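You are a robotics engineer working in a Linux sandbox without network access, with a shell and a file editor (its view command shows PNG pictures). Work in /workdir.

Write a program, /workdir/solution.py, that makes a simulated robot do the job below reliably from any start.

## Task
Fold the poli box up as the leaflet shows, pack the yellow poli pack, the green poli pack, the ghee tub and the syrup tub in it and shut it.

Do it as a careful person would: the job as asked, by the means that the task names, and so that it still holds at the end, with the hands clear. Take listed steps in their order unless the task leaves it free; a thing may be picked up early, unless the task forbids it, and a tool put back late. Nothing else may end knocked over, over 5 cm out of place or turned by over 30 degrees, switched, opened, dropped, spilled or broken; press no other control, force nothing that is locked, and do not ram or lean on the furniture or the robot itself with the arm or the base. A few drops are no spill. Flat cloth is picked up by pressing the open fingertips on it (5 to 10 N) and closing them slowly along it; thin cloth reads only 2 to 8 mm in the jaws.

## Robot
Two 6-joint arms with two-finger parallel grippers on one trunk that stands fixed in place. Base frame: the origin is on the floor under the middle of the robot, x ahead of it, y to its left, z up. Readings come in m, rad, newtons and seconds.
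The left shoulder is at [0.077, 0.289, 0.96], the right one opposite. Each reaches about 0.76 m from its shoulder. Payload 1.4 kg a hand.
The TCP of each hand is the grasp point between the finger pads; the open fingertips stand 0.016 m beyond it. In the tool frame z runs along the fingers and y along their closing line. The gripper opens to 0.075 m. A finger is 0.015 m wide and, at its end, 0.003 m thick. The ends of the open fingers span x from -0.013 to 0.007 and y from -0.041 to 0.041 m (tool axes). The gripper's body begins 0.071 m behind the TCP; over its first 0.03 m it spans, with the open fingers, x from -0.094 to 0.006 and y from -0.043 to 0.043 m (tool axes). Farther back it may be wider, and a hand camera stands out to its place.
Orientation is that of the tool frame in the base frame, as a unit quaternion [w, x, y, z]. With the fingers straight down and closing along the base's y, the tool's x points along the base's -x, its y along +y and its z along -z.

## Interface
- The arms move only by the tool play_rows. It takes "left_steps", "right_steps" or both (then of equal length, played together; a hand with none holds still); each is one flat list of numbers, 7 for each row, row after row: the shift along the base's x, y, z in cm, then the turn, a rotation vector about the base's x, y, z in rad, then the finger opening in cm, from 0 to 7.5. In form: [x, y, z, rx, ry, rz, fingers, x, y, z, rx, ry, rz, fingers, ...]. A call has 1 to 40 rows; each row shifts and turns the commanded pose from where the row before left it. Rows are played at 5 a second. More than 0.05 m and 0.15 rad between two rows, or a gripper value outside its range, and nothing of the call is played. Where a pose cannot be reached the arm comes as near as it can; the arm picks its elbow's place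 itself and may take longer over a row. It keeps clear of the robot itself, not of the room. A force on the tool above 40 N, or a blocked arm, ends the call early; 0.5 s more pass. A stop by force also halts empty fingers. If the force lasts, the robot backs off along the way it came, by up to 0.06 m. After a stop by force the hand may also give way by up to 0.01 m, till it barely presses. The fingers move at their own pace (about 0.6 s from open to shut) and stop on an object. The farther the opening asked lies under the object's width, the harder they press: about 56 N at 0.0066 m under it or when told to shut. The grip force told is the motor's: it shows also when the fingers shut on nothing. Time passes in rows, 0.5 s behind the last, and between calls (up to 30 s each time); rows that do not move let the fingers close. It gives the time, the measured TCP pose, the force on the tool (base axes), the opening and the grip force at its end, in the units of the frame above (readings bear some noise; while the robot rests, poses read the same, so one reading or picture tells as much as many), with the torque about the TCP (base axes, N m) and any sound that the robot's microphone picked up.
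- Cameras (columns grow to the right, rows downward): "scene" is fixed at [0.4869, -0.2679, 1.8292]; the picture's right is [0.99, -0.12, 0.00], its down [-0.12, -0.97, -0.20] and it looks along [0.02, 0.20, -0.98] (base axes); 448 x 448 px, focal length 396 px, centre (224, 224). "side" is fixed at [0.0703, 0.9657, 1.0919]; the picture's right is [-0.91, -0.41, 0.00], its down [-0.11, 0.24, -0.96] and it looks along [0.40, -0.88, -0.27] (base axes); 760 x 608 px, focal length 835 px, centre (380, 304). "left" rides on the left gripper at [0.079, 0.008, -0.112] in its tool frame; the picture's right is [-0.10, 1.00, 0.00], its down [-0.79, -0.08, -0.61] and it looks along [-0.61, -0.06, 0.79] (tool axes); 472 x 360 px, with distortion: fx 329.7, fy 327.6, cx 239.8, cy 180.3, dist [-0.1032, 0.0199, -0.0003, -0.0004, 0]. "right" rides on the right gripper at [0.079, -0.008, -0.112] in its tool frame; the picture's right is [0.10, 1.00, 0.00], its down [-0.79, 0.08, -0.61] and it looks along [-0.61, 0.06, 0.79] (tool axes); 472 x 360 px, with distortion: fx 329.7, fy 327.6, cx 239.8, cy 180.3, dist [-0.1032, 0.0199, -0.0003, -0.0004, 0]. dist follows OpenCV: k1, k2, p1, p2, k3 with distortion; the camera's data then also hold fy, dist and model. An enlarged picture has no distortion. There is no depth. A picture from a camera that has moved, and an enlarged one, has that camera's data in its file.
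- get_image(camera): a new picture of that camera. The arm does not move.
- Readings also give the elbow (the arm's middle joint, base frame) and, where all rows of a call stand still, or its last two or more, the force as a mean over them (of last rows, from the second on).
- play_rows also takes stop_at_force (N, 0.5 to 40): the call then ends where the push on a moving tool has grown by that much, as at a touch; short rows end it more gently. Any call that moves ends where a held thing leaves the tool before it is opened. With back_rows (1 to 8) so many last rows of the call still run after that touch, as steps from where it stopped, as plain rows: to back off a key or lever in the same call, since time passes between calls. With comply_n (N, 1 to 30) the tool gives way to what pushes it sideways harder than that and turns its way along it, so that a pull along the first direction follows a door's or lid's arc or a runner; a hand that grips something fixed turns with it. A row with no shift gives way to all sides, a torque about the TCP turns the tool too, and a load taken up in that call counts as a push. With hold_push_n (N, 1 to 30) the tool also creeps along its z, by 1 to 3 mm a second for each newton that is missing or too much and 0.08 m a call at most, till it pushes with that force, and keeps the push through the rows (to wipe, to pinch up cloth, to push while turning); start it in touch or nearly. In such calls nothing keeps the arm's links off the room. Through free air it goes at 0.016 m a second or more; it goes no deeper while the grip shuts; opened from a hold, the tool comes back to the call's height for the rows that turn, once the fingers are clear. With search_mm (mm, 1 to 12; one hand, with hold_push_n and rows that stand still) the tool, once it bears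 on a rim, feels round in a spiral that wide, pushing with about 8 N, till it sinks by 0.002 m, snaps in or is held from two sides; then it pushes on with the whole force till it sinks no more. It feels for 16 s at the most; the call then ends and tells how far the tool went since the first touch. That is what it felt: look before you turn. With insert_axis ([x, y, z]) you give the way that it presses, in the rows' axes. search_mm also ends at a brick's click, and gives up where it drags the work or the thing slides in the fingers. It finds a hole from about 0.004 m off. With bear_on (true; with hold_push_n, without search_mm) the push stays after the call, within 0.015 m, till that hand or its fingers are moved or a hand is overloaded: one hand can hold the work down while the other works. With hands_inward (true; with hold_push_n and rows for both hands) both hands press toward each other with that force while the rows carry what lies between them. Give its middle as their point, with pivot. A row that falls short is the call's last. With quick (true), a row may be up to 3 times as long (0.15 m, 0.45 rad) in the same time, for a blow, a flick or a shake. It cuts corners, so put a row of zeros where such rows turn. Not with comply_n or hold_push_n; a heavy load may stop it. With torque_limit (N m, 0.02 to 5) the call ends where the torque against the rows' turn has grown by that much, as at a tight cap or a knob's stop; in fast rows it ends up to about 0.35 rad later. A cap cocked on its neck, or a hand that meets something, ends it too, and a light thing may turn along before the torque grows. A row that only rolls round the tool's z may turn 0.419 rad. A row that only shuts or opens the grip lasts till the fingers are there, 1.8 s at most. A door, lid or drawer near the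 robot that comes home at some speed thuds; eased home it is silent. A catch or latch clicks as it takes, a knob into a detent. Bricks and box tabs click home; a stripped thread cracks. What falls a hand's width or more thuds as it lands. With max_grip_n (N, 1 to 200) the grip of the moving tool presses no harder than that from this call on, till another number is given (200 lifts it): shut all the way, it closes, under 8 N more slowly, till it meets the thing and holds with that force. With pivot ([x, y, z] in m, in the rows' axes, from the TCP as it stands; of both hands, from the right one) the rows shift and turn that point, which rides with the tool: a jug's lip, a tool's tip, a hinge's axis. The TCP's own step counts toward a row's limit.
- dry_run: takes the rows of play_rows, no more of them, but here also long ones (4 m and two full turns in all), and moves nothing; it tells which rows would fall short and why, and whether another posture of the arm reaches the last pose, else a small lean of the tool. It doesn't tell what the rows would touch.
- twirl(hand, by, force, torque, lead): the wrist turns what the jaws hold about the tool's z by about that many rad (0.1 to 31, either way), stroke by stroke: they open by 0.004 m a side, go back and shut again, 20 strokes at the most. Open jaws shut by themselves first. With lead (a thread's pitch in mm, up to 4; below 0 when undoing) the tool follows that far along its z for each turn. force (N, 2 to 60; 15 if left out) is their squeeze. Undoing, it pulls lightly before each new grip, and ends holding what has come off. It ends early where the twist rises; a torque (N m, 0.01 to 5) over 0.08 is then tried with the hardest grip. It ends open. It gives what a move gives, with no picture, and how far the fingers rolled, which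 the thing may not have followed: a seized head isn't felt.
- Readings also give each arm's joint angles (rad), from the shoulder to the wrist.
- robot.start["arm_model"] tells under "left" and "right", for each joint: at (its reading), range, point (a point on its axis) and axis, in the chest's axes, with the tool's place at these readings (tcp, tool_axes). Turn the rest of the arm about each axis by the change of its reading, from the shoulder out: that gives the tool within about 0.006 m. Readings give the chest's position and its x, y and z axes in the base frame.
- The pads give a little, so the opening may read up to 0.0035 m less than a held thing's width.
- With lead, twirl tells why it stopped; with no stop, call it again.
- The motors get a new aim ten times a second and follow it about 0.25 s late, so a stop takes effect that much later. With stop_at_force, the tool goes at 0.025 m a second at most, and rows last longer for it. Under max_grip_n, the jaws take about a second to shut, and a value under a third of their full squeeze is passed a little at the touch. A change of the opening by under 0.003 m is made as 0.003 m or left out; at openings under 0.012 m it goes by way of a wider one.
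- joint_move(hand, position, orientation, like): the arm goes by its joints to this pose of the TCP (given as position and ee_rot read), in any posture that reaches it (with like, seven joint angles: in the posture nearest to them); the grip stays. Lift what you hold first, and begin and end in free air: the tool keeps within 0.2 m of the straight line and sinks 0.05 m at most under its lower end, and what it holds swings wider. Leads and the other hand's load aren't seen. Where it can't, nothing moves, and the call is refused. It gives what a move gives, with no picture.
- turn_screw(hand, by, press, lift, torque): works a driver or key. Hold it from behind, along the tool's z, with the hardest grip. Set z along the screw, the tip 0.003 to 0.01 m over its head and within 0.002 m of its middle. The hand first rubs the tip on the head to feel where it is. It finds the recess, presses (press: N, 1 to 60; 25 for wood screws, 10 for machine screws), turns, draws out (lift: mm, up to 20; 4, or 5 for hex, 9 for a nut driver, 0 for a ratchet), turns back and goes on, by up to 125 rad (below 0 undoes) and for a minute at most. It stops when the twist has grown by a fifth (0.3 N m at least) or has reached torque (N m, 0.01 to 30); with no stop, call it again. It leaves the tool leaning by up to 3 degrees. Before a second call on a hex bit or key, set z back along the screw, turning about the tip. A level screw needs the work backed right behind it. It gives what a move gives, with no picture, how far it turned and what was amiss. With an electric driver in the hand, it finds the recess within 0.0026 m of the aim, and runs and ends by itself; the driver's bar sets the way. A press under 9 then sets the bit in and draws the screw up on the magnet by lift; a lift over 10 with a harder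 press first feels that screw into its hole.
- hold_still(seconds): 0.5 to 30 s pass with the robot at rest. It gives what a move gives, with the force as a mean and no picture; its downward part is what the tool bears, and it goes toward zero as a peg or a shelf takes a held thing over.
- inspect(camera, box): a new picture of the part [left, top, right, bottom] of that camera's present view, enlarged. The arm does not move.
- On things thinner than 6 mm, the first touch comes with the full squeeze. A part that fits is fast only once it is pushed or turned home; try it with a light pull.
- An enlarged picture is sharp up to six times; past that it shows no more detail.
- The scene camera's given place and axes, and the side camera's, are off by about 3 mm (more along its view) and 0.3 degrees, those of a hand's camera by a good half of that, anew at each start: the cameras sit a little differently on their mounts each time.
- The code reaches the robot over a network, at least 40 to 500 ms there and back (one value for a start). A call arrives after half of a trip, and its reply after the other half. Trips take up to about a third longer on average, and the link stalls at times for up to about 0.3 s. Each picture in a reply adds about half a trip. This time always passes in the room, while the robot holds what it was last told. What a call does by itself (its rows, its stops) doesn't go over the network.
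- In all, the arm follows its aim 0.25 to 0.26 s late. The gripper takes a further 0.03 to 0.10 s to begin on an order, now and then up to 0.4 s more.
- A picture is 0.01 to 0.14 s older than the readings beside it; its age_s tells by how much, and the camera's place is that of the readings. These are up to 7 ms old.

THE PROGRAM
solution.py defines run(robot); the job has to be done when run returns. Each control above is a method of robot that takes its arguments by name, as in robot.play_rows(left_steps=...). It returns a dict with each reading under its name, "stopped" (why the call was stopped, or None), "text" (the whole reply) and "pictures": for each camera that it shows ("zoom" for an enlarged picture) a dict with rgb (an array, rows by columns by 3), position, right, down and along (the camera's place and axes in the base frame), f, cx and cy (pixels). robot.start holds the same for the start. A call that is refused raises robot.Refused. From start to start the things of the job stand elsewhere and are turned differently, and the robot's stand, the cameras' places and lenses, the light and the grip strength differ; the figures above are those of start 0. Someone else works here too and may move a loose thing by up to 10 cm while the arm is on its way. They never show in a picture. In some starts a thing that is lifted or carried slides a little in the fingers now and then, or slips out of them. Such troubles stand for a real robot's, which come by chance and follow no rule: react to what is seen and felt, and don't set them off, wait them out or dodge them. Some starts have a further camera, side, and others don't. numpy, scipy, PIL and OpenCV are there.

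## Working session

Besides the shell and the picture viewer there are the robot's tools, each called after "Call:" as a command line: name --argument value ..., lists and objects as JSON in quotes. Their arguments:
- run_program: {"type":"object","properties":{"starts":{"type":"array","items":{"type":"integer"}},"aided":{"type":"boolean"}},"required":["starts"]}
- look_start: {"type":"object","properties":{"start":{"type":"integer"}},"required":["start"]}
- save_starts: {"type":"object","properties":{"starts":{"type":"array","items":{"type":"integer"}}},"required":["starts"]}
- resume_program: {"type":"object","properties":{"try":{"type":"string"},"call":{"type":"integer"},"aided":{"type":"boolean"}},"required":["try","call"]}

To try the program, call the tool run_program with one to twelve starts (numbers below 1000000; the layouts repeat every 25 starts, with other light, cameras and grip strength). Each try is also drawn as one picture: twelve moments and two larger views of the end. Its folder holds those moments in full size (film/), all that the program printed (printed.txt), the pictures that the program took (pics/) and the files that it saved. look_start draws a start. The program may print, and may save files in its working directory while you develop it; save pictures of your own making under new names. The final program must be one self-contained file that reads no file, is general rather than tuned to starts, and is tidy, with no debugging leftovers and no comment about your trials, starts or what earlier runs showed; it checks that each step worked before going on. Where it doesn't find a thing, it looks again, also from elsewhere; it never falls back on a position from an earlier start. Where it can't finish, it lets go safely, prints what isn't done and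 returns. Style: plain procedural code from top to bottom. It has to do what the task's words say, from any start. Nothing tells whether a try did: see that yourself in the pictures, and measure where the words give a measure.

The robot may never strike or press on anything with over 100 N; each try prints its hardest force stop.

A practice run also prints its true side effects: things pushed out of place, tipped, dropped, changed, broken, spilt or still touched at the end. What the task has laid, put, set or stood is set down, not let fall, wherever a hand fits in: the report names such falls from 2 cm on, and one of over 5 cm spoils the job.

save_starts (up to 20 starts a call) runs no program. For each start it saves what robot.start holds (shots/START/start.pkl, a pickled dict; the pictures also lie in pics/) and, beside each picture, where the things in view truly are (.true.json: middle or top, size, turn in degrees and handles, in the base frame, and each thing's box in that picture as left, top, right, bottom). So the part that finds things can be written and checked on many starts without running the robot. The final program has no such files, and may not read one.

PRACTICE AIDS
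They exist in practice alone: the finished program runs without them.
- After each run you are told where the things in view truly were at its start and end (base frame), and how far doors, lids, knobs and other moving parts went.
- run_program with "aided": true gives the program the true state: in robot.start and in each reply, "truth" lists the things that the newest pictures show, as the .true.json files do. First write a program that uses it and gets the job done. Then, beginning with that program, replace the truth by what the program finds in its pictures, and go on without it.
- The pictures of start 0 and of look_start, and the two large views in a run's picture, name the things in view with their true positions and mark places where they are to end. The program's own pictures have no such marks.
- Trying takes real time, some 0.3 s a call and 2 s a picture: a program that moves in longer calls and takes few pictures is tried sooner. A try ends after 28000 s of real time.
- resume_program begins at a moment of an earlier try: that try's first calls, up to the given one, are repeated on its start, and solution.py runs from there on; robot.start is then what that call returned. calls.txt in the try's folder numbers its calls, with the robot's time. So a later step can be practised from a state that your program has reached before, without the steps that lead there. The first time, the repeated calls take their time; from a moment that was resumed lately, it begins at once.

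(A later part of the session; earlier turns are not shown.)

```bash
cd /workdir; ls dev; wc -l dev/*.py
```

```text
10_geom.py
20_arm.py
25_plan.py
30_see.py
40_cal.py
42_room.py
44_track.py
45_slide.py
50_fold.py
52_pry.py
55_fold2.py
57_lid.py
60_pack.py
65_shut.py
70_run.py
90_dbg.py
base0.py
build.sh
kin.py
outline.py
   150 dev/10_geom.py
   225 dev/20_arm.py
   239 dev/25_plan.py
   135 dev/30_see.py
   150 dev/40_cal.py
   227 dev/42_room.py
   313 dev/44_track.py
   281 dev/45_slide.py
   121 dev/50_fold.py
    94 dev/52_pry.py
   171 dev/55_fold2.py
    95 dev/57_lid.py
   149 dev/60_pack.py
   139 dev/65_shut.py
    55 dev/70_run.py
   113 dev/90_dbg.py
    41 dev/base0.py
    20 dev/kin.py
     2 dev/outline.py
  2720 total
```

```bash
cd /workdir; cat dev/55_fold2.py
```

```text
def pinching(name, tip, way, flip, opening=0.0, back=0.0, **angles):
    """The pose that has a panel between the fingers; they point `way` degrees from the flat blank's X."""
    R, t = panel_frames({**S["angles"], **angles})[name]
    z = turn(EZ, way) @ EX
    axes = np.array([cross(flip * EZ, z), flip * EZ, z]).T
    return tool(R @ ([*tip, CARD / 2] - back * z) + t, R @ axes, opening)


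def ear_stroke(name, flip, lean, end):
    """The fingers take the ear from above and turn it about its crease, while the side leans out a little."""
    sx, sy = np.sign(PANELS[name][3][0])
    side, rest = PANELS[name][0], S["angles"][name]
    tip = sx * 121, sy * (93.3 + (42 if flip * sx * sy < 0 else 33))

    def pose(angle, opening=0.0, back=0.0):
        return pinching(name, tip, 90 + sx * 90 + lean, flip, opening, back, **{name: angle, side: 88})

    last = springs_back_to(end)
    return ([pose(rest, 40, 35), pose(rest, 40), pose(rest)], [pose(a) for a in np.linspace(rest, end, 13)[1:]],
            [pose(a) for a in np.linspace(end, last, 7)[1:]], [pose(last, 30), pose(last, 30, 35)])


def flat_places():
    """Where the blank may be held against a level push."""
    places = [(0, x, y) for x in (-50, 0, 50) for y in (-55, 0, 55)]
    return places + [(1, x, y) for x in (-60, 0, 60) for y in (-180, -125, 125, 190, 260)]


def ear_job(name):
    works = []
    for end in (158, 100):
        if springs_back_to(end) > S["angles"][name] + 35 or end > 150:
            for flip in (-1, 1):
                for lean in (-15, 0, 15):
                    come, fold, _, go = strokes = ear_stroke(name, flip, lean, end)
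                    keys = come[:2] + fold[1::2] + go[1:]
                    works += [(abs(lean) / 3 + (end < 150) * 12, hand, keys, strokes) for hand in HANDS]
    solids = panels() + panels(**{name: 60}) + panels(**{name: 120})
    return works, panels((name, PANELS[name][0])), holds_at(flat_places(), 8), solids


def fold_ears():
    for name in handiest(EARS, 80, ear_job):
        attempt(lambda: ear_job(name), roll_and_hold, {name: 86.0})


def exerting(pose, point, force, moment=(0, 0, 0)):
    """The pose with a force at a point and a moment, given in the box frame."""
    B = box_axes()
    return (*pose[:3], np.r_[B @ force, cross(to_world(point) - pose[0], B @ force) + B @ moment])


def tilt_stroke(name, y, lean, flip, end):
    """The fingers take a side and tip the box on its back or its front, so that the table folds the wall there."""
    sx, sy = np.sign(PANELS[name][1][0]), np.sign(end)

    def pose(tilt, opening=0.0, back=0.0, share=0.0):
        held = pinching(name, (sx * 113, sy * y), 90 + sx * (90 - sy * lean), flip, opening, back, base=tilt)
        return exerting(held, (0, sy * 96.5, 0), -EZ * (3.5 - sy) * share, -EX * 0.3 * sy * share)

    return ([pose(0, 30, 50), pose(0, 30), pose(0)], [pose(a, share=1) for a in np.linspace(0, end, 11)[1:]],
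            [pose(a, share=max(0.0, a / end * 2 - 1)) for a in np.linspace(end, 0, 11)[1:]], [pose(0, 30), pose(0, 30, 50)])


def tilt_job(wall, end):
    works = []
    for name in SIDES:
        for y in (-10, 25, 45, 65):
            for flip in (-1, 1):
                for lean in (0, 12, 24, 35, 46, 58):
                    come, fold, back, go = strokes = tilt_stroke(name, y, lean, flip, end)
                    keys = come[:2] + fold[1::2] + back[4:5] + go
                    works += [(abs(lean - abs(end) / 2) / 8, hand, keys, strokes) for hand in HANDS]
    rest = {wall: springs_back_to(abs(end) - 5)}
    states = [{}, {}] + [{"base": a, wall: abs(a)} for a in np.r_[np.linspace(0, end, 6)[1:], end / 2]] + [rest, rest]
    return works, sweeping(states, SIDES), None, [], *states[2::2]


def wall_end(x, front, top, inner):
    """A point on the free edge of the inner wall, the wall's normal and the way out along it."""
    R, t = panel_frames({**S["angles"], "front wall": front, "wall top": top, "inner wall": inner})["inner wall"]
    return R @ [x, -198, 0] + t, R[:, 2], -R[:, 1]


def wall_roll_stroke(x, upright):
    """The inner finger takes the wall up and rolls it over, while the outer one comes down behind it and backs it up."""
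    need = TORQUE * 180
    front, top, inner = (S["angles"][name] for name in ("front wall", "wall top", "inner wall"))

    def pose(front, top, inner, lever=np.inf, push=0.0, off=0.0):
        total = front + top + inner
        axes = turn(EX, np.interp(total, (190, 255), (15, 0))) @ upright
        end, normal, out = wall_end(x, front, top, inner)
        margin = min(np.interp(total, (150, 190), (19, 11)), end[2] - 3)
        tip = end - margin * (out if total > 90 else EZ) - 1.5 * (normal if total > 90 else EY) - EY * off
        opening = max(0.0, (tip[1] + 96.5 + np.interp(total, (190, 230), (5, 0))) / abs(axes[1, 1]))
        force = normal * need / (lever - margin * (total > 90)) - out * push - EZ * np.interp(total, (205, 240), (0, 9))
        at = pad_corner(axes, np.sign(upright[1, 1]), opening + 3) - EZ * 1.5
        backing = max(0.0, (1.25 * need + np.cross(tip - [x, -96.5, 1.5], force)[0]) / 45) * (total > 190)
        pose = tool(tip, axes, opening, at, force)
        return (*pose[:3], pose[3] + tool(tip, axes, opening, at + axes.T @ ([x, -98, 46] - tip), EY * backing)[3])

    def behind(angle, push, off=0.0):
        """If the wall is rolled already, the outer finger puts it upright."""
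        axes, R = turn(EX, 15) @ upright, turn(EX, -angle)
        corner = R @ [x, -48, -1.5] + [0, -96.5 - off, 1.5]
        return tool(corner, axes, 70, (0, -35 * np.sign(upright[1, 1]), TIP - 10), R[:, 2] * push * need / 48)

    if front + top + inner > 100:
        stroke = [behind(front, 0, 14)] + [behind(front + (90 - front) * s, s) for s in np.linspace(0, 1, 6)]
        top, inner = min(top, 70), min(inner, 55)
        stroke.append(displaced(pose(90, top, inner), EZ * 0.01))
    else:
        stroke = [pose(front, top, inner, off=14), pose(front, top, inner, push=2.5)]
        stroke += [pose(a, top + 7, inner + 6, 100, np.interp(a, (20, 60), (3, 1))) for a in np.linspace(front + 13, 90, 6)]
    stroke += [pose(90, a, inner + 11, 59, 2) for a in np.linspace(top + 15, 90, 6)]
    return stroke + [pose(90, 90, a, 46.5) for a in np.linspace(inner + 24, 76, 6)]


def wall_job():
    works = []
    for x in (-20, 0, 20):
        for flip in (-1, 1):
            for lean in (-35, -22, -10, 0, 10, 22, 35):
                poses = wall_roll_stroke(x, turn(EY, lean) @ facing(EY, flip))
                works += [(abs(lean) / 3 + abs(x) / 20, hand, [poses[0], *poses[4::3]], poses) for hand in HANDS]
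    places = [(abs(x) / 30 + max(0, y - 30) / 8, x, y) for x in (-50, -25, 0, 25, 50) for y in (10, 35, 55, 70)]
    return works, panels((*FRONT, "left front ear", "right front ear")), holds_at(places, 14), panels()


def seat_job():
    works = []
    for flip in (-1, 1):
        for lean in (-30, -15, 0, 15, 30):
            axes = turn(EX, lean) @ facing(EX, flip)
            poses = [tool((0, -92, z + abs(lean) / 12), axes, 70, force=-EZ * force) for z, force in ((72, 0), (52, 0), (51, 24))]
            works += [(abs(lean) / 2, hand, poses, poses) for hand in HANDS]
    return works, panels(FRONT)


def roll_wall(hand, stroke, hold):
    take_hold(hold)
    travel(hand, stroke[0], 70)
    work(hand, stroke[1:], hold)
    p, R, _, load = stroke[-1]
    for force in (40, 200, 200):
        if gap(hand) > 11:
            play({hand: [(p, R, 0.0, load)] * 7}, max_grip_n=force)
    if not 6 < gap(hand) < 12:
        raise Setback("the front wall has not closed")
    move(hand, (p, R, 15.0, load), (p, R, 30.0, NO_LOAD), rows=3, max_grip_n=200)


def press_down(hand, poses, hold):
    travel(hand, poses[0], 80, "box")
    move(hand, *poses[1:], *poses[1::-1], step=5)


def fold_front():
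    for _ in range(7):
        if sum(S["angles"][name] for name in FRONT) < 12:
            attempt(lambda: tilt_job("front wall", -55), pinch_and_turn, {"front wall": 20.0})
        elif not wall_closed(S["angles"]):
            attempt(wall_job, roll_wall, dict.fromkeys(FRONT, 90.0))
        else:
            attempt(seat_job, press_down, dict.fromkeys(FRONT, 90.0))
            if S["clicks"] >= 2:
                return
    raise Trouble("the front wall's tabs are not home")
```

```bash
cd /workdir; cat dev/50_fold.py; cat dev/25_plan.py
```

```text
# ---------------------------------------------------------------- folding

TORQUE = 1.6  # what a crease needs to go on folding, N mm for each mm of its length
OVERFOLD = 152.0  # folded this far, a crease comes back to about a right angle


def springs_back_to(angle):
    return max(0.0, 0.62 * (angle - 13))


def on_panel(name, point, angle=None):
    """Where a point of the flat blank is now, or would be with its panel at this angle."""
    point = np.asarray(point, float)
    while name != "base":
        parent, hinge, axis, _ = PANELS[name]
        hinge = np.array([*hinge, CARD / 2])
        point = turn(axis, S["angles"][name] if angle is None else angle) @ (point - hinge) + hinge
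        name, angle = parent, None
    return point


def facing(out, flip):
    """Tool axes with the fingers straight down, closing along a direction."""
    return np.array([cross(flip * out, -EZ), flip * out, -EZ]).T


def pad_corner(axes, side, opening):
    """The lowest corner of a finger's pad, in the tool frame."""
    return np.array([np.clip(-60 * axes[2, 0], -6.3, 6.3), side * opening / 2, TIP])


def holds_at(places, press, push=(0, 0, 0)):
    """A function that gives the options for pressing the blank on the table with shut fingers, at places (cost, x, y)."""
    tilts = ((0, 0), (15, -15), (15, 15), (22, 0), (32, -15), (32, 15), (35, 0), (46, 0))
    costs, heights, leans = (np.array(column) for column in zip(*(
        (tilt / 12 + abs(sway) / 15 + abs(roll) / 60, CARD + 2 + tilt / 15, turn(EY, -tilt) @ turn(EX, sway) @ turn(EZ, roll) @ DOWN)
        for tilt, sway in tilts for roll in (-90, -45, 0, 45, 90))))

    def options():
        found, force = [], box_axes() @ push - EZ * press
        for hand in HANDS:
            for cost, x, y in places:
                axes = turn(EZ, heading(hand, to_world([x, y, 0]))) @ leans
                arms = axes[:, :, 2] * TIP * MM
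                poses = zip(to_world([x, y, 0]) + np.outer(heights * MM, EZ) - arms, axes, 0 * costs, np.c_[force + 0 * arms, cross(arms, force)])
                found += [(cost + more, hand, [pose], (press, 0.65, 0)) for more, pose in zip(costs, poses)]
        return found

    return options


def take_hold(hold):
    _, hand, (pose,), (press, *_) = hold
    loose = (*pose[:3], NO_LOAD)
    travel(hand, displaced(loose, EZ * 0.012), 90, "box")
    move(hand, loose, loaded(pose, -EZ * press), step=4)


def loaded(pose, force):
    """The pose with a force (base frame) at the fingertips."""
    return (*pose[:3], np.r_[force, np.cross(pose[1][:, 2] * TIP * MM, force)])


def work(hand, poses, hold, step=5.0):
    """Move one hand while the other holds the blank down and against its push."""
    path, last = [], S["aim"][hand]
    for pose in poses:
        path += line(last, pose, step)
        last = pose
    held = [loaded(hold[2][0], -hold[3][1] * pose[3][:3] * [1, 1, 0] - EZ * hold[3][0]) for pose in path]
    play({hand: path, hold[1]: held})


def pinch_and_turn(hand, strokes, hold, dwell=0.0):
    come, fold, back, go = strokes
    if hold:
        take_hold(hold)
    travel(hand, come[0], 80, None if hold else "box")
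    move(hand, come[1], step=8)
    play({hand: [come[2]] * 4})
    if not 0.8 < gap(hand) < 7:
        raise Setback("the pinch missed")
    move(hand, *fold, step=10)
    if dwell:
        S["reply"] = S["robot"].hold_still(seconds=dwell)
    move(hand, *back, step=10)
    play({hand: [go[0]] * 3})
    move(hand, go[1], step=12)


def roll_and_hold(hand, strokes, hold):
    """A crease that is held folded for a while springs back less."""
    pinch_and_turn(hand, strokes, hold, 5.0)


def attempt(job, action, expected, good=50):
    """Do a job once, get the hands clear, and see how near the panels have come to the angles that are expected."""
    try:
        (_, hand, _, strokes), hold = ready(job, good)
        action(hand, strokes, hold)
        park(hand)
        park(other(hand))
    except Setback as reason:
        recover(reason)
    look_at("box", expected)


def handiest(names, least, job):
    """One after the other, the panel that is easiest to work on of those that do not yet rest at the least angle."""
    failures = dict.fromkeys(names, 0)
    for tries in range(4 * len(names) + 4):
        left = [name for name in names if S["angles"][name] < least - min(6, 2 * (tries // len(names)))]
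        if not left:
            return
        name = max(left, key=lambda name: (-failures[name], plan(*job(name))[0])) if left[1:] else left[0]
        before = S["angles"][name]
        yield name
        failures[name] += S["angles"][name] < before + 15
    raise Trouble("the " + left[0] + " will not stay folded")


# ---------------------------------------------------------------- keeping clear
# The arms are modelled as balls, obstacles as convex solids (A, b), which hold the points x with A x <= b.

# x, y, z and radius in the tool frame (mm); a finger's y counts from its pad
FINGER_BALLS = np.array([
    (-1, 2, 11, 5), (3, 3, -2, 5), (-17, 3, -1, 6), (2, 5, -20, 7), (-31, 5, -19, 8), (0, 7, -40, 9), (-24, 7, -42, 12),
    (-48, 7, -36, 10), (-70, 8, -52, 11), (-88, 9, -58, 11), (-6, 11, -60, 14)], float)
HAND_BALLS = np.array([
    (-10, 30, -80, 20), (-10, -30, -80, 20), (-80, 32, -76, 22), (-80, -32, -76, 22), (-44, 24, -80, 24), (-44, -24, -80, 24),
    (-44, 0, -118, 33), (-74, 0, -98, 20), (88, 0, -113, 24), (48, 0, -119, 12), (12, 0, -124, 12)], float)
RADII = MM * np.r_[FINGER_BALLS[:, 3], FINGER_BALLS[:, 3], HAND_BALLS[:, 3], 35, 42, 50, 36, 36, 36, 42, 58, 58, [42] * 5]
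UPPER = -5  # the last balls are the upper arm's
TIP_BALLS = [0, len(FINGER_BALLS)]
BIG_BALLS = np.r_[TIP_BALLS, 6, 6 + len(FINGER_BALLS), np.flatnonzero(RADII > 0.0125)]
FRONT_BALLS = np.arange(2 * len(FINGER_BALLS) + len(HAND_BALLS))
PARKED = np.array([-0.5, -0.55, 1.28, 1.45, np.pi / 2, 0.0])


def other(hand):
    return HANDS[1 - HANDS.index(hand)]


def block(centre, axes, half):
    A = np.vstack([axes.T, -axes.T])
    return A, A @ centre + np.r_[half, half]


SHELF = block(np.array([0.06, 0, 0.841]), np.eye(3), [0.12, 0.438, 0.063])


def slab(name, frames):
    """A panel of the box as an obstacle."""
    outline = cv2.convexHull(np.array(PANELS[name][3], np.float32))[:, 0].astype(float)
    sides = np.roll(outline, -1, 0) - outline
    A = np.vstack([np.c_[sides[:, 1], -sides[:, 0], 0 * sides[:, 0]] / np.linalg.norm(sides, axis=1)[:, None], EZ, -EZ])
    b = np.r_[(A[:-2, :2] * outline).sum(1), CARD, 0] * MM
    R, t = frames[name]
    A = A @ (box_axes() @ R).T
    return A, b + A @ to_world(t)


def panels(skip=(), **changes):
    """The raised panels as obstacles."""
    frames = panel_frames({**S["angles"], **changes})
    return [slab(name, frames) for name, (R, t) in frames.items() if name not in skip and (R[2, 2] < 0.99 or t[2] > 8)]


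def sweeping(states, touched=(), skip=()):
    """The panels as obstacles that change from pose to pose; the fingers may meet those that are touched."""
    frames = [panel_frames({**S["angles"], **state}) for state in states]
    raised = [name for name in PANELS if name not in skip and any(f[name][0][2, 2] < 0.99 or f[name][1][2] > 8 for f in frames)]
    slabs = {name: [np.array(a) for a in zip(*(slab(name, f) for f in frames))] for name in raised}
    return [(A, b, 2 * len(FINGER_BALLS) * (name in touched)) for name, (A, b) in slabs.items()]


def balls(hand, q, opening, cal=None):
    """The middles of the arm's balls, at one or many sets of joint angles."""
    p, R, points, axes = forward(hand, q, cal)
    finger = FINGER_BALLS[:, :3] + np.asarray(opening, float)[..., None, None] / 2 * EY
    local = np.concatenate([finger, finger * [1, -1, 1], HAND_BALLS[:, :3] + 0 * finger[..., :1, :]], -2) * MM
    elbow, knuckle, wrist = (points[..., k, :] for k in (2, 3, 4))
    above = cross(knuckle - elbow, axes[..., 1, :]) / FOREARM
    links = [wrist, wrist - S["feet"][hand][1] * 0.066 * axes[..., 4, :], knuckle + 0.15 * (wrist - knuckle)]
    links += [knuckle + (elbow - knuckle) * s + max(0.018, 0.04 * s * (s < 1)) * above for s in (0.15, 0.3, 0.45, 0.6, 0.8, 1)]
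    links += [elbow + (points[..., 1, :] - elbow) * s for s in (0.15, 0.4, 0.65, 0.9, 1.15)]
    return np.concatenate([p[..., None, :] + local @ np.swapaxes(R, -1, -2), np.stack(links, -2)], -2)


def distance(middles, solid):
    A, b, first = (*solid, 0)[:3]
    return ((A @ middles[..., first:UPPER, :].swapaxes(-1, -2) - b[..., None]).max(-2) - RADII[first:UPPER]).min(-1)


def squares(a, b):
    """The squared distances between two sets of points."""
    return (a * a).sum(-1)[..., None] + (b * b).sum(-1)[..., None, :] - 2 * a @ b.swapaxes(-1, -2)


def stacked(paths):
    return [np.array([[pose[k] for pose in path] for path in paths]) for k in range(4)]


def assess(hand, p, R, opening, load, solids):
    """For paths of equal length: the least clearance (mm), and the balls as they stand and as they are commanded."""
    q, room = inverse(hand, p, R)
    loaded_q = q + (jacobian(hand, q) @ load[..., None])[..., 0] / STIFFNESS
    command = loaded_q - S["cal"][hand][:6]
    room = np.minimum(room, joint_room(hand, command))
    middles, sent = balls(hand, q, opening), balls(hand, command, opening, AS_READ)
    height, index = middles[..., 2] - RADII - TABLE, cells(middles)
    own = np.sqrt(squares(middles[..., UPPER + 1:, :], middles[..., FRONT_BALLS, :]).min(-2))
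    gaps = [(room - 0.03) * 0.25, (room > 0.03) - 0.5, 2 * (MOST_GIVE - np.linalg.norm(forward(hand, loaded_q)[0] - p, axis=-1)),
            np.delete(height, TIP_BALLS, -1).min(-1) + 0.012, (own - RADII[FRONT_BALLS]).min(-1) - 0.05,
            np.where(height < 0.012, 2 * S["top"][index] * MM - 0.016, 1).min(-1),
            np.maximum(S["clutter"][index] * MM - RADII, height - 0.11).min(-1), distance(sent, SHELF) - 0.012]
    gaps += [distance(middles, solid) for solid in (SHELF, *S["room"].values(), *solids)]
    return np.min([g.min(1) for g in gaps], 0) / MM, np.stack([middles, sent], 2).reshape(len(p), -1, len(RADII), 3)


def apart(one, many):
    """The least distance (mm) between the balls of one path and those of each of many paths."""
    a, b = (np.float32(middles[..., BIG_BALLS, :] - [0.4, 0, TABLE]) for middles in (one, many))
    d = np.sqrt(np.abs(squares(a, b.reshape(-1, 3)).min(0))) - RADII[BIG_BALLS, None].astype(np.float32)
    return (d.min(0).reshape(b.shape[:-1]) - RADII[BIG_BALLS]).min((1, 2)) / MM


def rank(options, solids, least=0, enough=20):
    """Options are (cost, hand, path, details). Gives those that are clear, best first, with merit and balls."""
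    ranked = []
    for hand in HANDS:
        own = [option for option in options if option[1] == hand]
        if own:
            gaps, middles = assess(hand, *stacked([option[2] for option in own]), solids)
            ranked += [(min(g, enough) - option[0], option, m) for g, m, option in zip(gaps, middles, own) if g > least]
    return sorted(ranked, key=lambda entry: -entry[0])


def choose(works, holds):
    """The best pair of ranked options, one for each hand, in which the arms keep apart and the blank does not spin."""
    best = (-np.inf, None, None)
    for hand in HANDS:
        partners = [entry for entry in holds if entry[1][1] != hand]
        if not partners:
            continue
        merits, middles = np.array([entry[0] for entry in partners]), np.array([entry[2] for entry in partners])
        press, _, late = partners[0][1][3]
        for merit, option, own in [entry for entry in works if entry[1][1] == hand][:40]:
            twist = np.abs([cross(p - middles[:, 0, 0], load[:3])[:, 2] + load[5] for p, _, _, load in option[2]]).max(0)
            total = merit + merits - 40 * np.maximum(twist - 0.2 * (press > 0), 0)
            fit = np.flatnonzero((twist < 0.5) & (total + 30 > best[0]))[:250]
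            if len(fit):
                gaps = apart(own[2 * late:], middles[fit])
                total = np.where(gaps > 4, total[fit] + np.minimum(gaps, 30), -np.inf)
                if total.max() > best[0]:
                    best = total.max(), option, partners[fit[total.argmax()]][1]
    return best


def plan(works, obstacles, holds=None, hold_obstacles=(), *shapes):
    """The merit of the best way to do a job, and its options for the working hand and for the holding one.

    A job is the options and obstacles for the working hand, a function that gives the options for the holding
    hand, that hand's obstacles, and then the shapes through which the box passes.
    """
    ranked = rank(works, [*obstacles, tray_solid()])
    if not ranked or (elbow_room("box", S["box"][None], swept(shapes), None, shapes) if shapes else footing("box", S["box"][None])) < 3:
        return -np.inf, None, None
    return choose(ranked, rank(holds(), [*hold_obstacles, tray_solid()])) if holds else (ranked[0][0] + 50, ranked[0][1], None)


def standing(hand):
    p, R, opening, _ = S["aim"][hand]
    return balls(hand, inverse(hand, p, R)[0], opening)[None, None]


def hovering(hand, pose, height):
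    """Joint angles that have the fingertips straight above their place in a pose; the tool leans outward if it has to."""
    p, R = raised(pose, height)[:2]
    leans = np.array([turn(unit(cross(p - S["feet"][hand][0], EZ)), a) for a in range(0, 70, 5)]) @ R
    q, room = inverse(hand, p + (R[:, 2] - leans[:, :, 2]) * TIP * MM, leans)
    return q[np.argmax(np.minimum(room, 0.05))]


def travel(hand, pose, height=90, thing=None, **options):
    """Go up, across by the joints, and down to a pose, by the lowest way that is clear, if the thing is still there."""
    start, rng = S["aim"][hand], np.random.default_rng(0)
    low, high = S["ranges"][hand].T + S["cal"][hand][:6] + [[0.04, 0.04, 0.42, 0.04, 0.04, 0.04], [-0.04] * 6]
    solids = [SHELF, *S["room"].values(), *(panels() if "box" in S else [])]
    lifts, best = height + np.array([0, 50, 110, 170]), (-np.inf, None)
    for k in range(300):
        ends = lifts[[k // 3] * 2] if k < 12 else rng.choice(lifts, 2)
        q0, q1 = (np.clip(hovering(hand, a, lift), low, high) for a, lift in zip((start, pose), ends))
        middle = (q0 + q1) / 2
        via = (middle, middle - [0, 0.35, 0, -0.2, 0, 0], (middle + PARKED) / 2)[k % 3] + rng.normal(0, 0.3, 6) * (k >= 12)
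        via = np.clip(via, low + 0.06, high - 0.06)
        across = swing(hand, q0, via, pose[2]) + swing(hand, via, q1, pose[2])
        p, R, opening, _ = (a[0] for a in stacked([across]))
        middles = balls(hand, inverse(hand, p, R)[0], opening)
        gaps = [distance(middles, solid).min() for solid in solids] + [(middles[..., 2] - RADII).min() - TABLE - 0.025]
        gaps += [(p @ A.T - b).max(-1).min() - 0.045 for A, b in solids if options.get("carrying")]
        clear = min(min(gaps) / MM, apart(middles, standing(other(hand)))[0], 25)
        if clear > best[0] + 2:
            best = clear, line(start, pose_at(hand, q0, start[2])) + across
        if best[0] > 22 - k / 12:
            break
    if best[0] < 5:
        print("tight travel", hand, best[0])
    if thing:
        play({hand: best[1]})
        make_sure(thing)
    play({hand: best[1] * (not thing) + line(best[1][-1], pose, 25)}, **options)


def park(hand):
    """Lift the hand and put it out of the way."""
    goal = pose_at(hand, PARKED, S["aim"][hand][2])
    if np.linalg.norm(goal[0] - S["aim"][hand][0]) > MM:
        travel(hand, goal, 130)
    p, R = S["sent"][hand]
    if hand in S["unsure"] or np.linalg.norm(p - read_pose(hand)[0]) > 0.012:
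        S["reply"] = S["robot"].joint_move(hand=hand, position=p.tolist(), like=S["reply"][hand + "_joint angles"],
                                           orientation=np.roll(Rotation.from_matrix(R).as_quat(), 1).tolist())
        S["unsure"].discard(hand)


def let_go():
    """From whatever state: take off all load, open the fingers, draw them back and park the hands."""
    for _ in range(4):
        try:
            for hand in sorted(HANDS, key=lambda hand: -S["aim"][hand][0][2]):
                p, R, opening, _ = S["aim"][hand]
                if p[2] < TABLE + 0.3:
                    move(hand, (p, R, opening, NO_LOAD))
                    for _ in range(6 * (gap(hand) > 1)):
                        opening = min(75.0, gap(hand) + 12)
                        play({hand: [(p, R, opening, NO_LOAD)] * 3}, max_grip_n=200)
                        if S["reply"][hand + "_finger_force"] < 1:
                            break
                    back = p + (EZ - 3 * R[:, 2]) * 0.01
                    if inverse(hand, back, R)[1] > 0.03:
                        move(hand, (back, R, opening, NO_LOAD), step=10)
                park(hand)
            return
        except Setback as reason:
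            print("while drawing back:", reason)
    raise Trouble("the hands cannot get clear")


def retract():
    """Draw both hands up from where they start, and turn them aside."""
    paths = {}
    for hand in HANDS:
        high = np.r_[joints(hand)[0], PARKED[1:]]
        paths[hand] = swing(hand, joints(hand), high, 75.0) + swing(hand, high, PARKED, 75.0)
    play(paths)
    for hand in HANDS:
        park(hand)
```

```bash
cd /workdir; cat tmp/r121.py; cat dev/70_run.py; cat dev/build.sh; cat tmp/allideal.sh; ls tmp/*.py | head -100
```

```text
exec(open('/workdir/tmp/env.py').read())
d,n=unz('runs/101_start121/state_248.pkz'); S.update(d); S['edges']=box_edges(); DBG['keep']=False
m,w,h=plan(*wall_job()); print(m,desc(w),desc(h))
hand=w[1]; path=[]; last=w[3][0]
for pose in w[3][1:]: path+=line(last,pose,5); last=pose
held=[loaded(h[2][0],-h[3][1]*pose[3][:3]*[1,1,0]-EZ*h[3][0]) for pose in path]
A=assess(hand,*stacked([path]),[])[1][0][1::2]; B=assess(h[1],*stacked([held]),[])[1][0][1::2]
for k in range(0,len(path),2):
    D=np.linalg.norm(A[k][:,None]-B[k],axis=-1)-RADII[:,None]-RADII; i,j=np.unravel_index(D.argmin(),D.shape)
    print(k+1,'%.0f'%(D.min()/MM),i,j,to_box(A[k][i]).round(),to_box(B[k][j]).round(),(path[k][3][:3]@box_axes()).round(),'open %.0f'%path[k][2], 'tips',to_box(A[k][[0,11]]).round().tolist(),to_box(B[k][0]).round())


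# ---------------------------------------------------------------- the job

def survey():
    """Find the blank, the tray, the goods and what else is on the table, and calibrate the arms and cameras."""
    first = camera_of(S["robot"].start["pictures"]["scene"])
    cams = [dict(first, hidden=robot_mask(first))]
    S["flat edges"], S["edges"] = flat_edges(), box_edges()
    retract()
    for _ in range(4):
        S["scene"] = scene_picture()
        cams.append(S["scene"])
        S["box"] = find_blank(corrected(S["scene"]), TABLE)[0]
        read_room(cams)
        try:
            if calibrate(scene_picture(surroundings("box", 0.01))):
                break
        except Setback as reason:
            print("setback:", reason)
            let_go()
        cams = []
    else:
        raise Trouble("the flat blank cannot be measured")
    inward, along_table = np.r_[S["inward"], 0], np.r_[cross(EZ, S["inward"]), 0]
    past_tray = look_over(S["tray"] + 0.2 * along_table * np.sign((S["tray"] - S["box"]) @ along_table), (0.36, 0.5), 3)
    read_room([corrected(cam) for cam in cams], past_tray, look_over(S["box"] + 0.26 * inward, (0.45, 0.55), 3))
    look_at("tray")
    S["home"] = S["tray"]
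    cam = corrected(scene_picture(surroundings("tray", 0.01)))
    for name in GOODS:
        S["goods"][name] = S["tray"] + [0, 0, 0.004, 0]
        if not measure(name, cam, 0.13, 90):
            look_at(name)


STEPS = {"look round": survey, "fold up the sides": fold_sides, "fold in the ears": fold_ears, "lock the front wall": fold_front,
         "fold the lid": fold_lid, "pack the goods": pack_goods, "shut the box": shut_box}


def run(robot):
    begin(robot)
    left = list(STEPS)
    try:
        while left:
            STEPS[left[0]]()
            left.pop(0)
    except (Trouble, Setback, robot.Refused) as reason:
        print("Stopped, as", reason, "- not done:", ", ".join(left))
    try:
        let_go()
        if "home" in S:
            tray_home()
    except (Trouble, Setback, robot.Refused) as reason:
        print("Not tidied up:", reason)
#!/bin/bash
# usage: dev/build.sh  (experiment on stdin)
cd /workdir; cat dev/[1-9]?_*.py > solution.py; cat >> solution.py; python3 -m py_compile solution.py
#!/bin/bash
# usage: allideal.sh FIRST LAST layouts...
cd /workdir; export OMP_NUM_THREADS=1 SNAP=1; a=$1; b=$2; shift 2
rm -rf tmp/snap; mkdir tmp/snap; cp dev/[1-9]?_*.py tmp/snap/
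printf '%s\n' "$@" | xargs -P ${P:-2} -I{} nice python3 tmp/ideal.py $a $b {} >/dev/null 2>&1
tmp/20_arm_old.py
tmp/44_track_v15.py
tmp/65_shut_v15.py
tmp/90_dbg_old.py
tmp/e1.py
tmp/e2.py
tmp/ed.py
tmp/env.py
tmp/fit0.py
tmp/fit1.py
tmp/fitcol.py
tmp/ideal.py
tmp/lf.py
tmp/m.py
tmp/mont.py
tmp/ops.py
tmp/ov.py
tmp/pc.py
tmp/prof.py
tmp/pv.py
tmp/r116.py
tmp/r121.py
tmp/rect.py
tmp/rm.py
tmp/sheet.py
tmp/t1.py
tmp/t2.py
tmp/t20.py
tmp/t21.py
tmp/t22.py
tmp/t23.py
tmp/t24.py
tmp/t25.py
tmp/t26.py
tmp/t3.py
tmp/t30.py
tmp/t31.py
tmp/t32.py
tmp/t33.py
tmp/t34.py
tmp/t35.py
tmp/t36.py
tmp/t37.py
tmp/t38.py
tmp/t39.py
tmp/t4.py
tmp/t40.py
tmp/t41.py
tmp/t42.py
tmp/t43.py
tmp/t44.py
tmp/t45.py
tmp/t46.py
tmp/t47.py
tmp/t48.py
tmp/t5.py
tmp/t6.py
tmp/t7.py
tmp/t8.py
tmp/t9.py
tmp/t_all.py
tmp/t_find.py
tmp/t_k.py
tmp/t_plan.py
tmp/tr.py
tmp/tr2.py
tmp/u1.py
tmp/vis.py
tmp/why.py
tmp/x1.py
tmp/x2.py
tmp/x3.py
```

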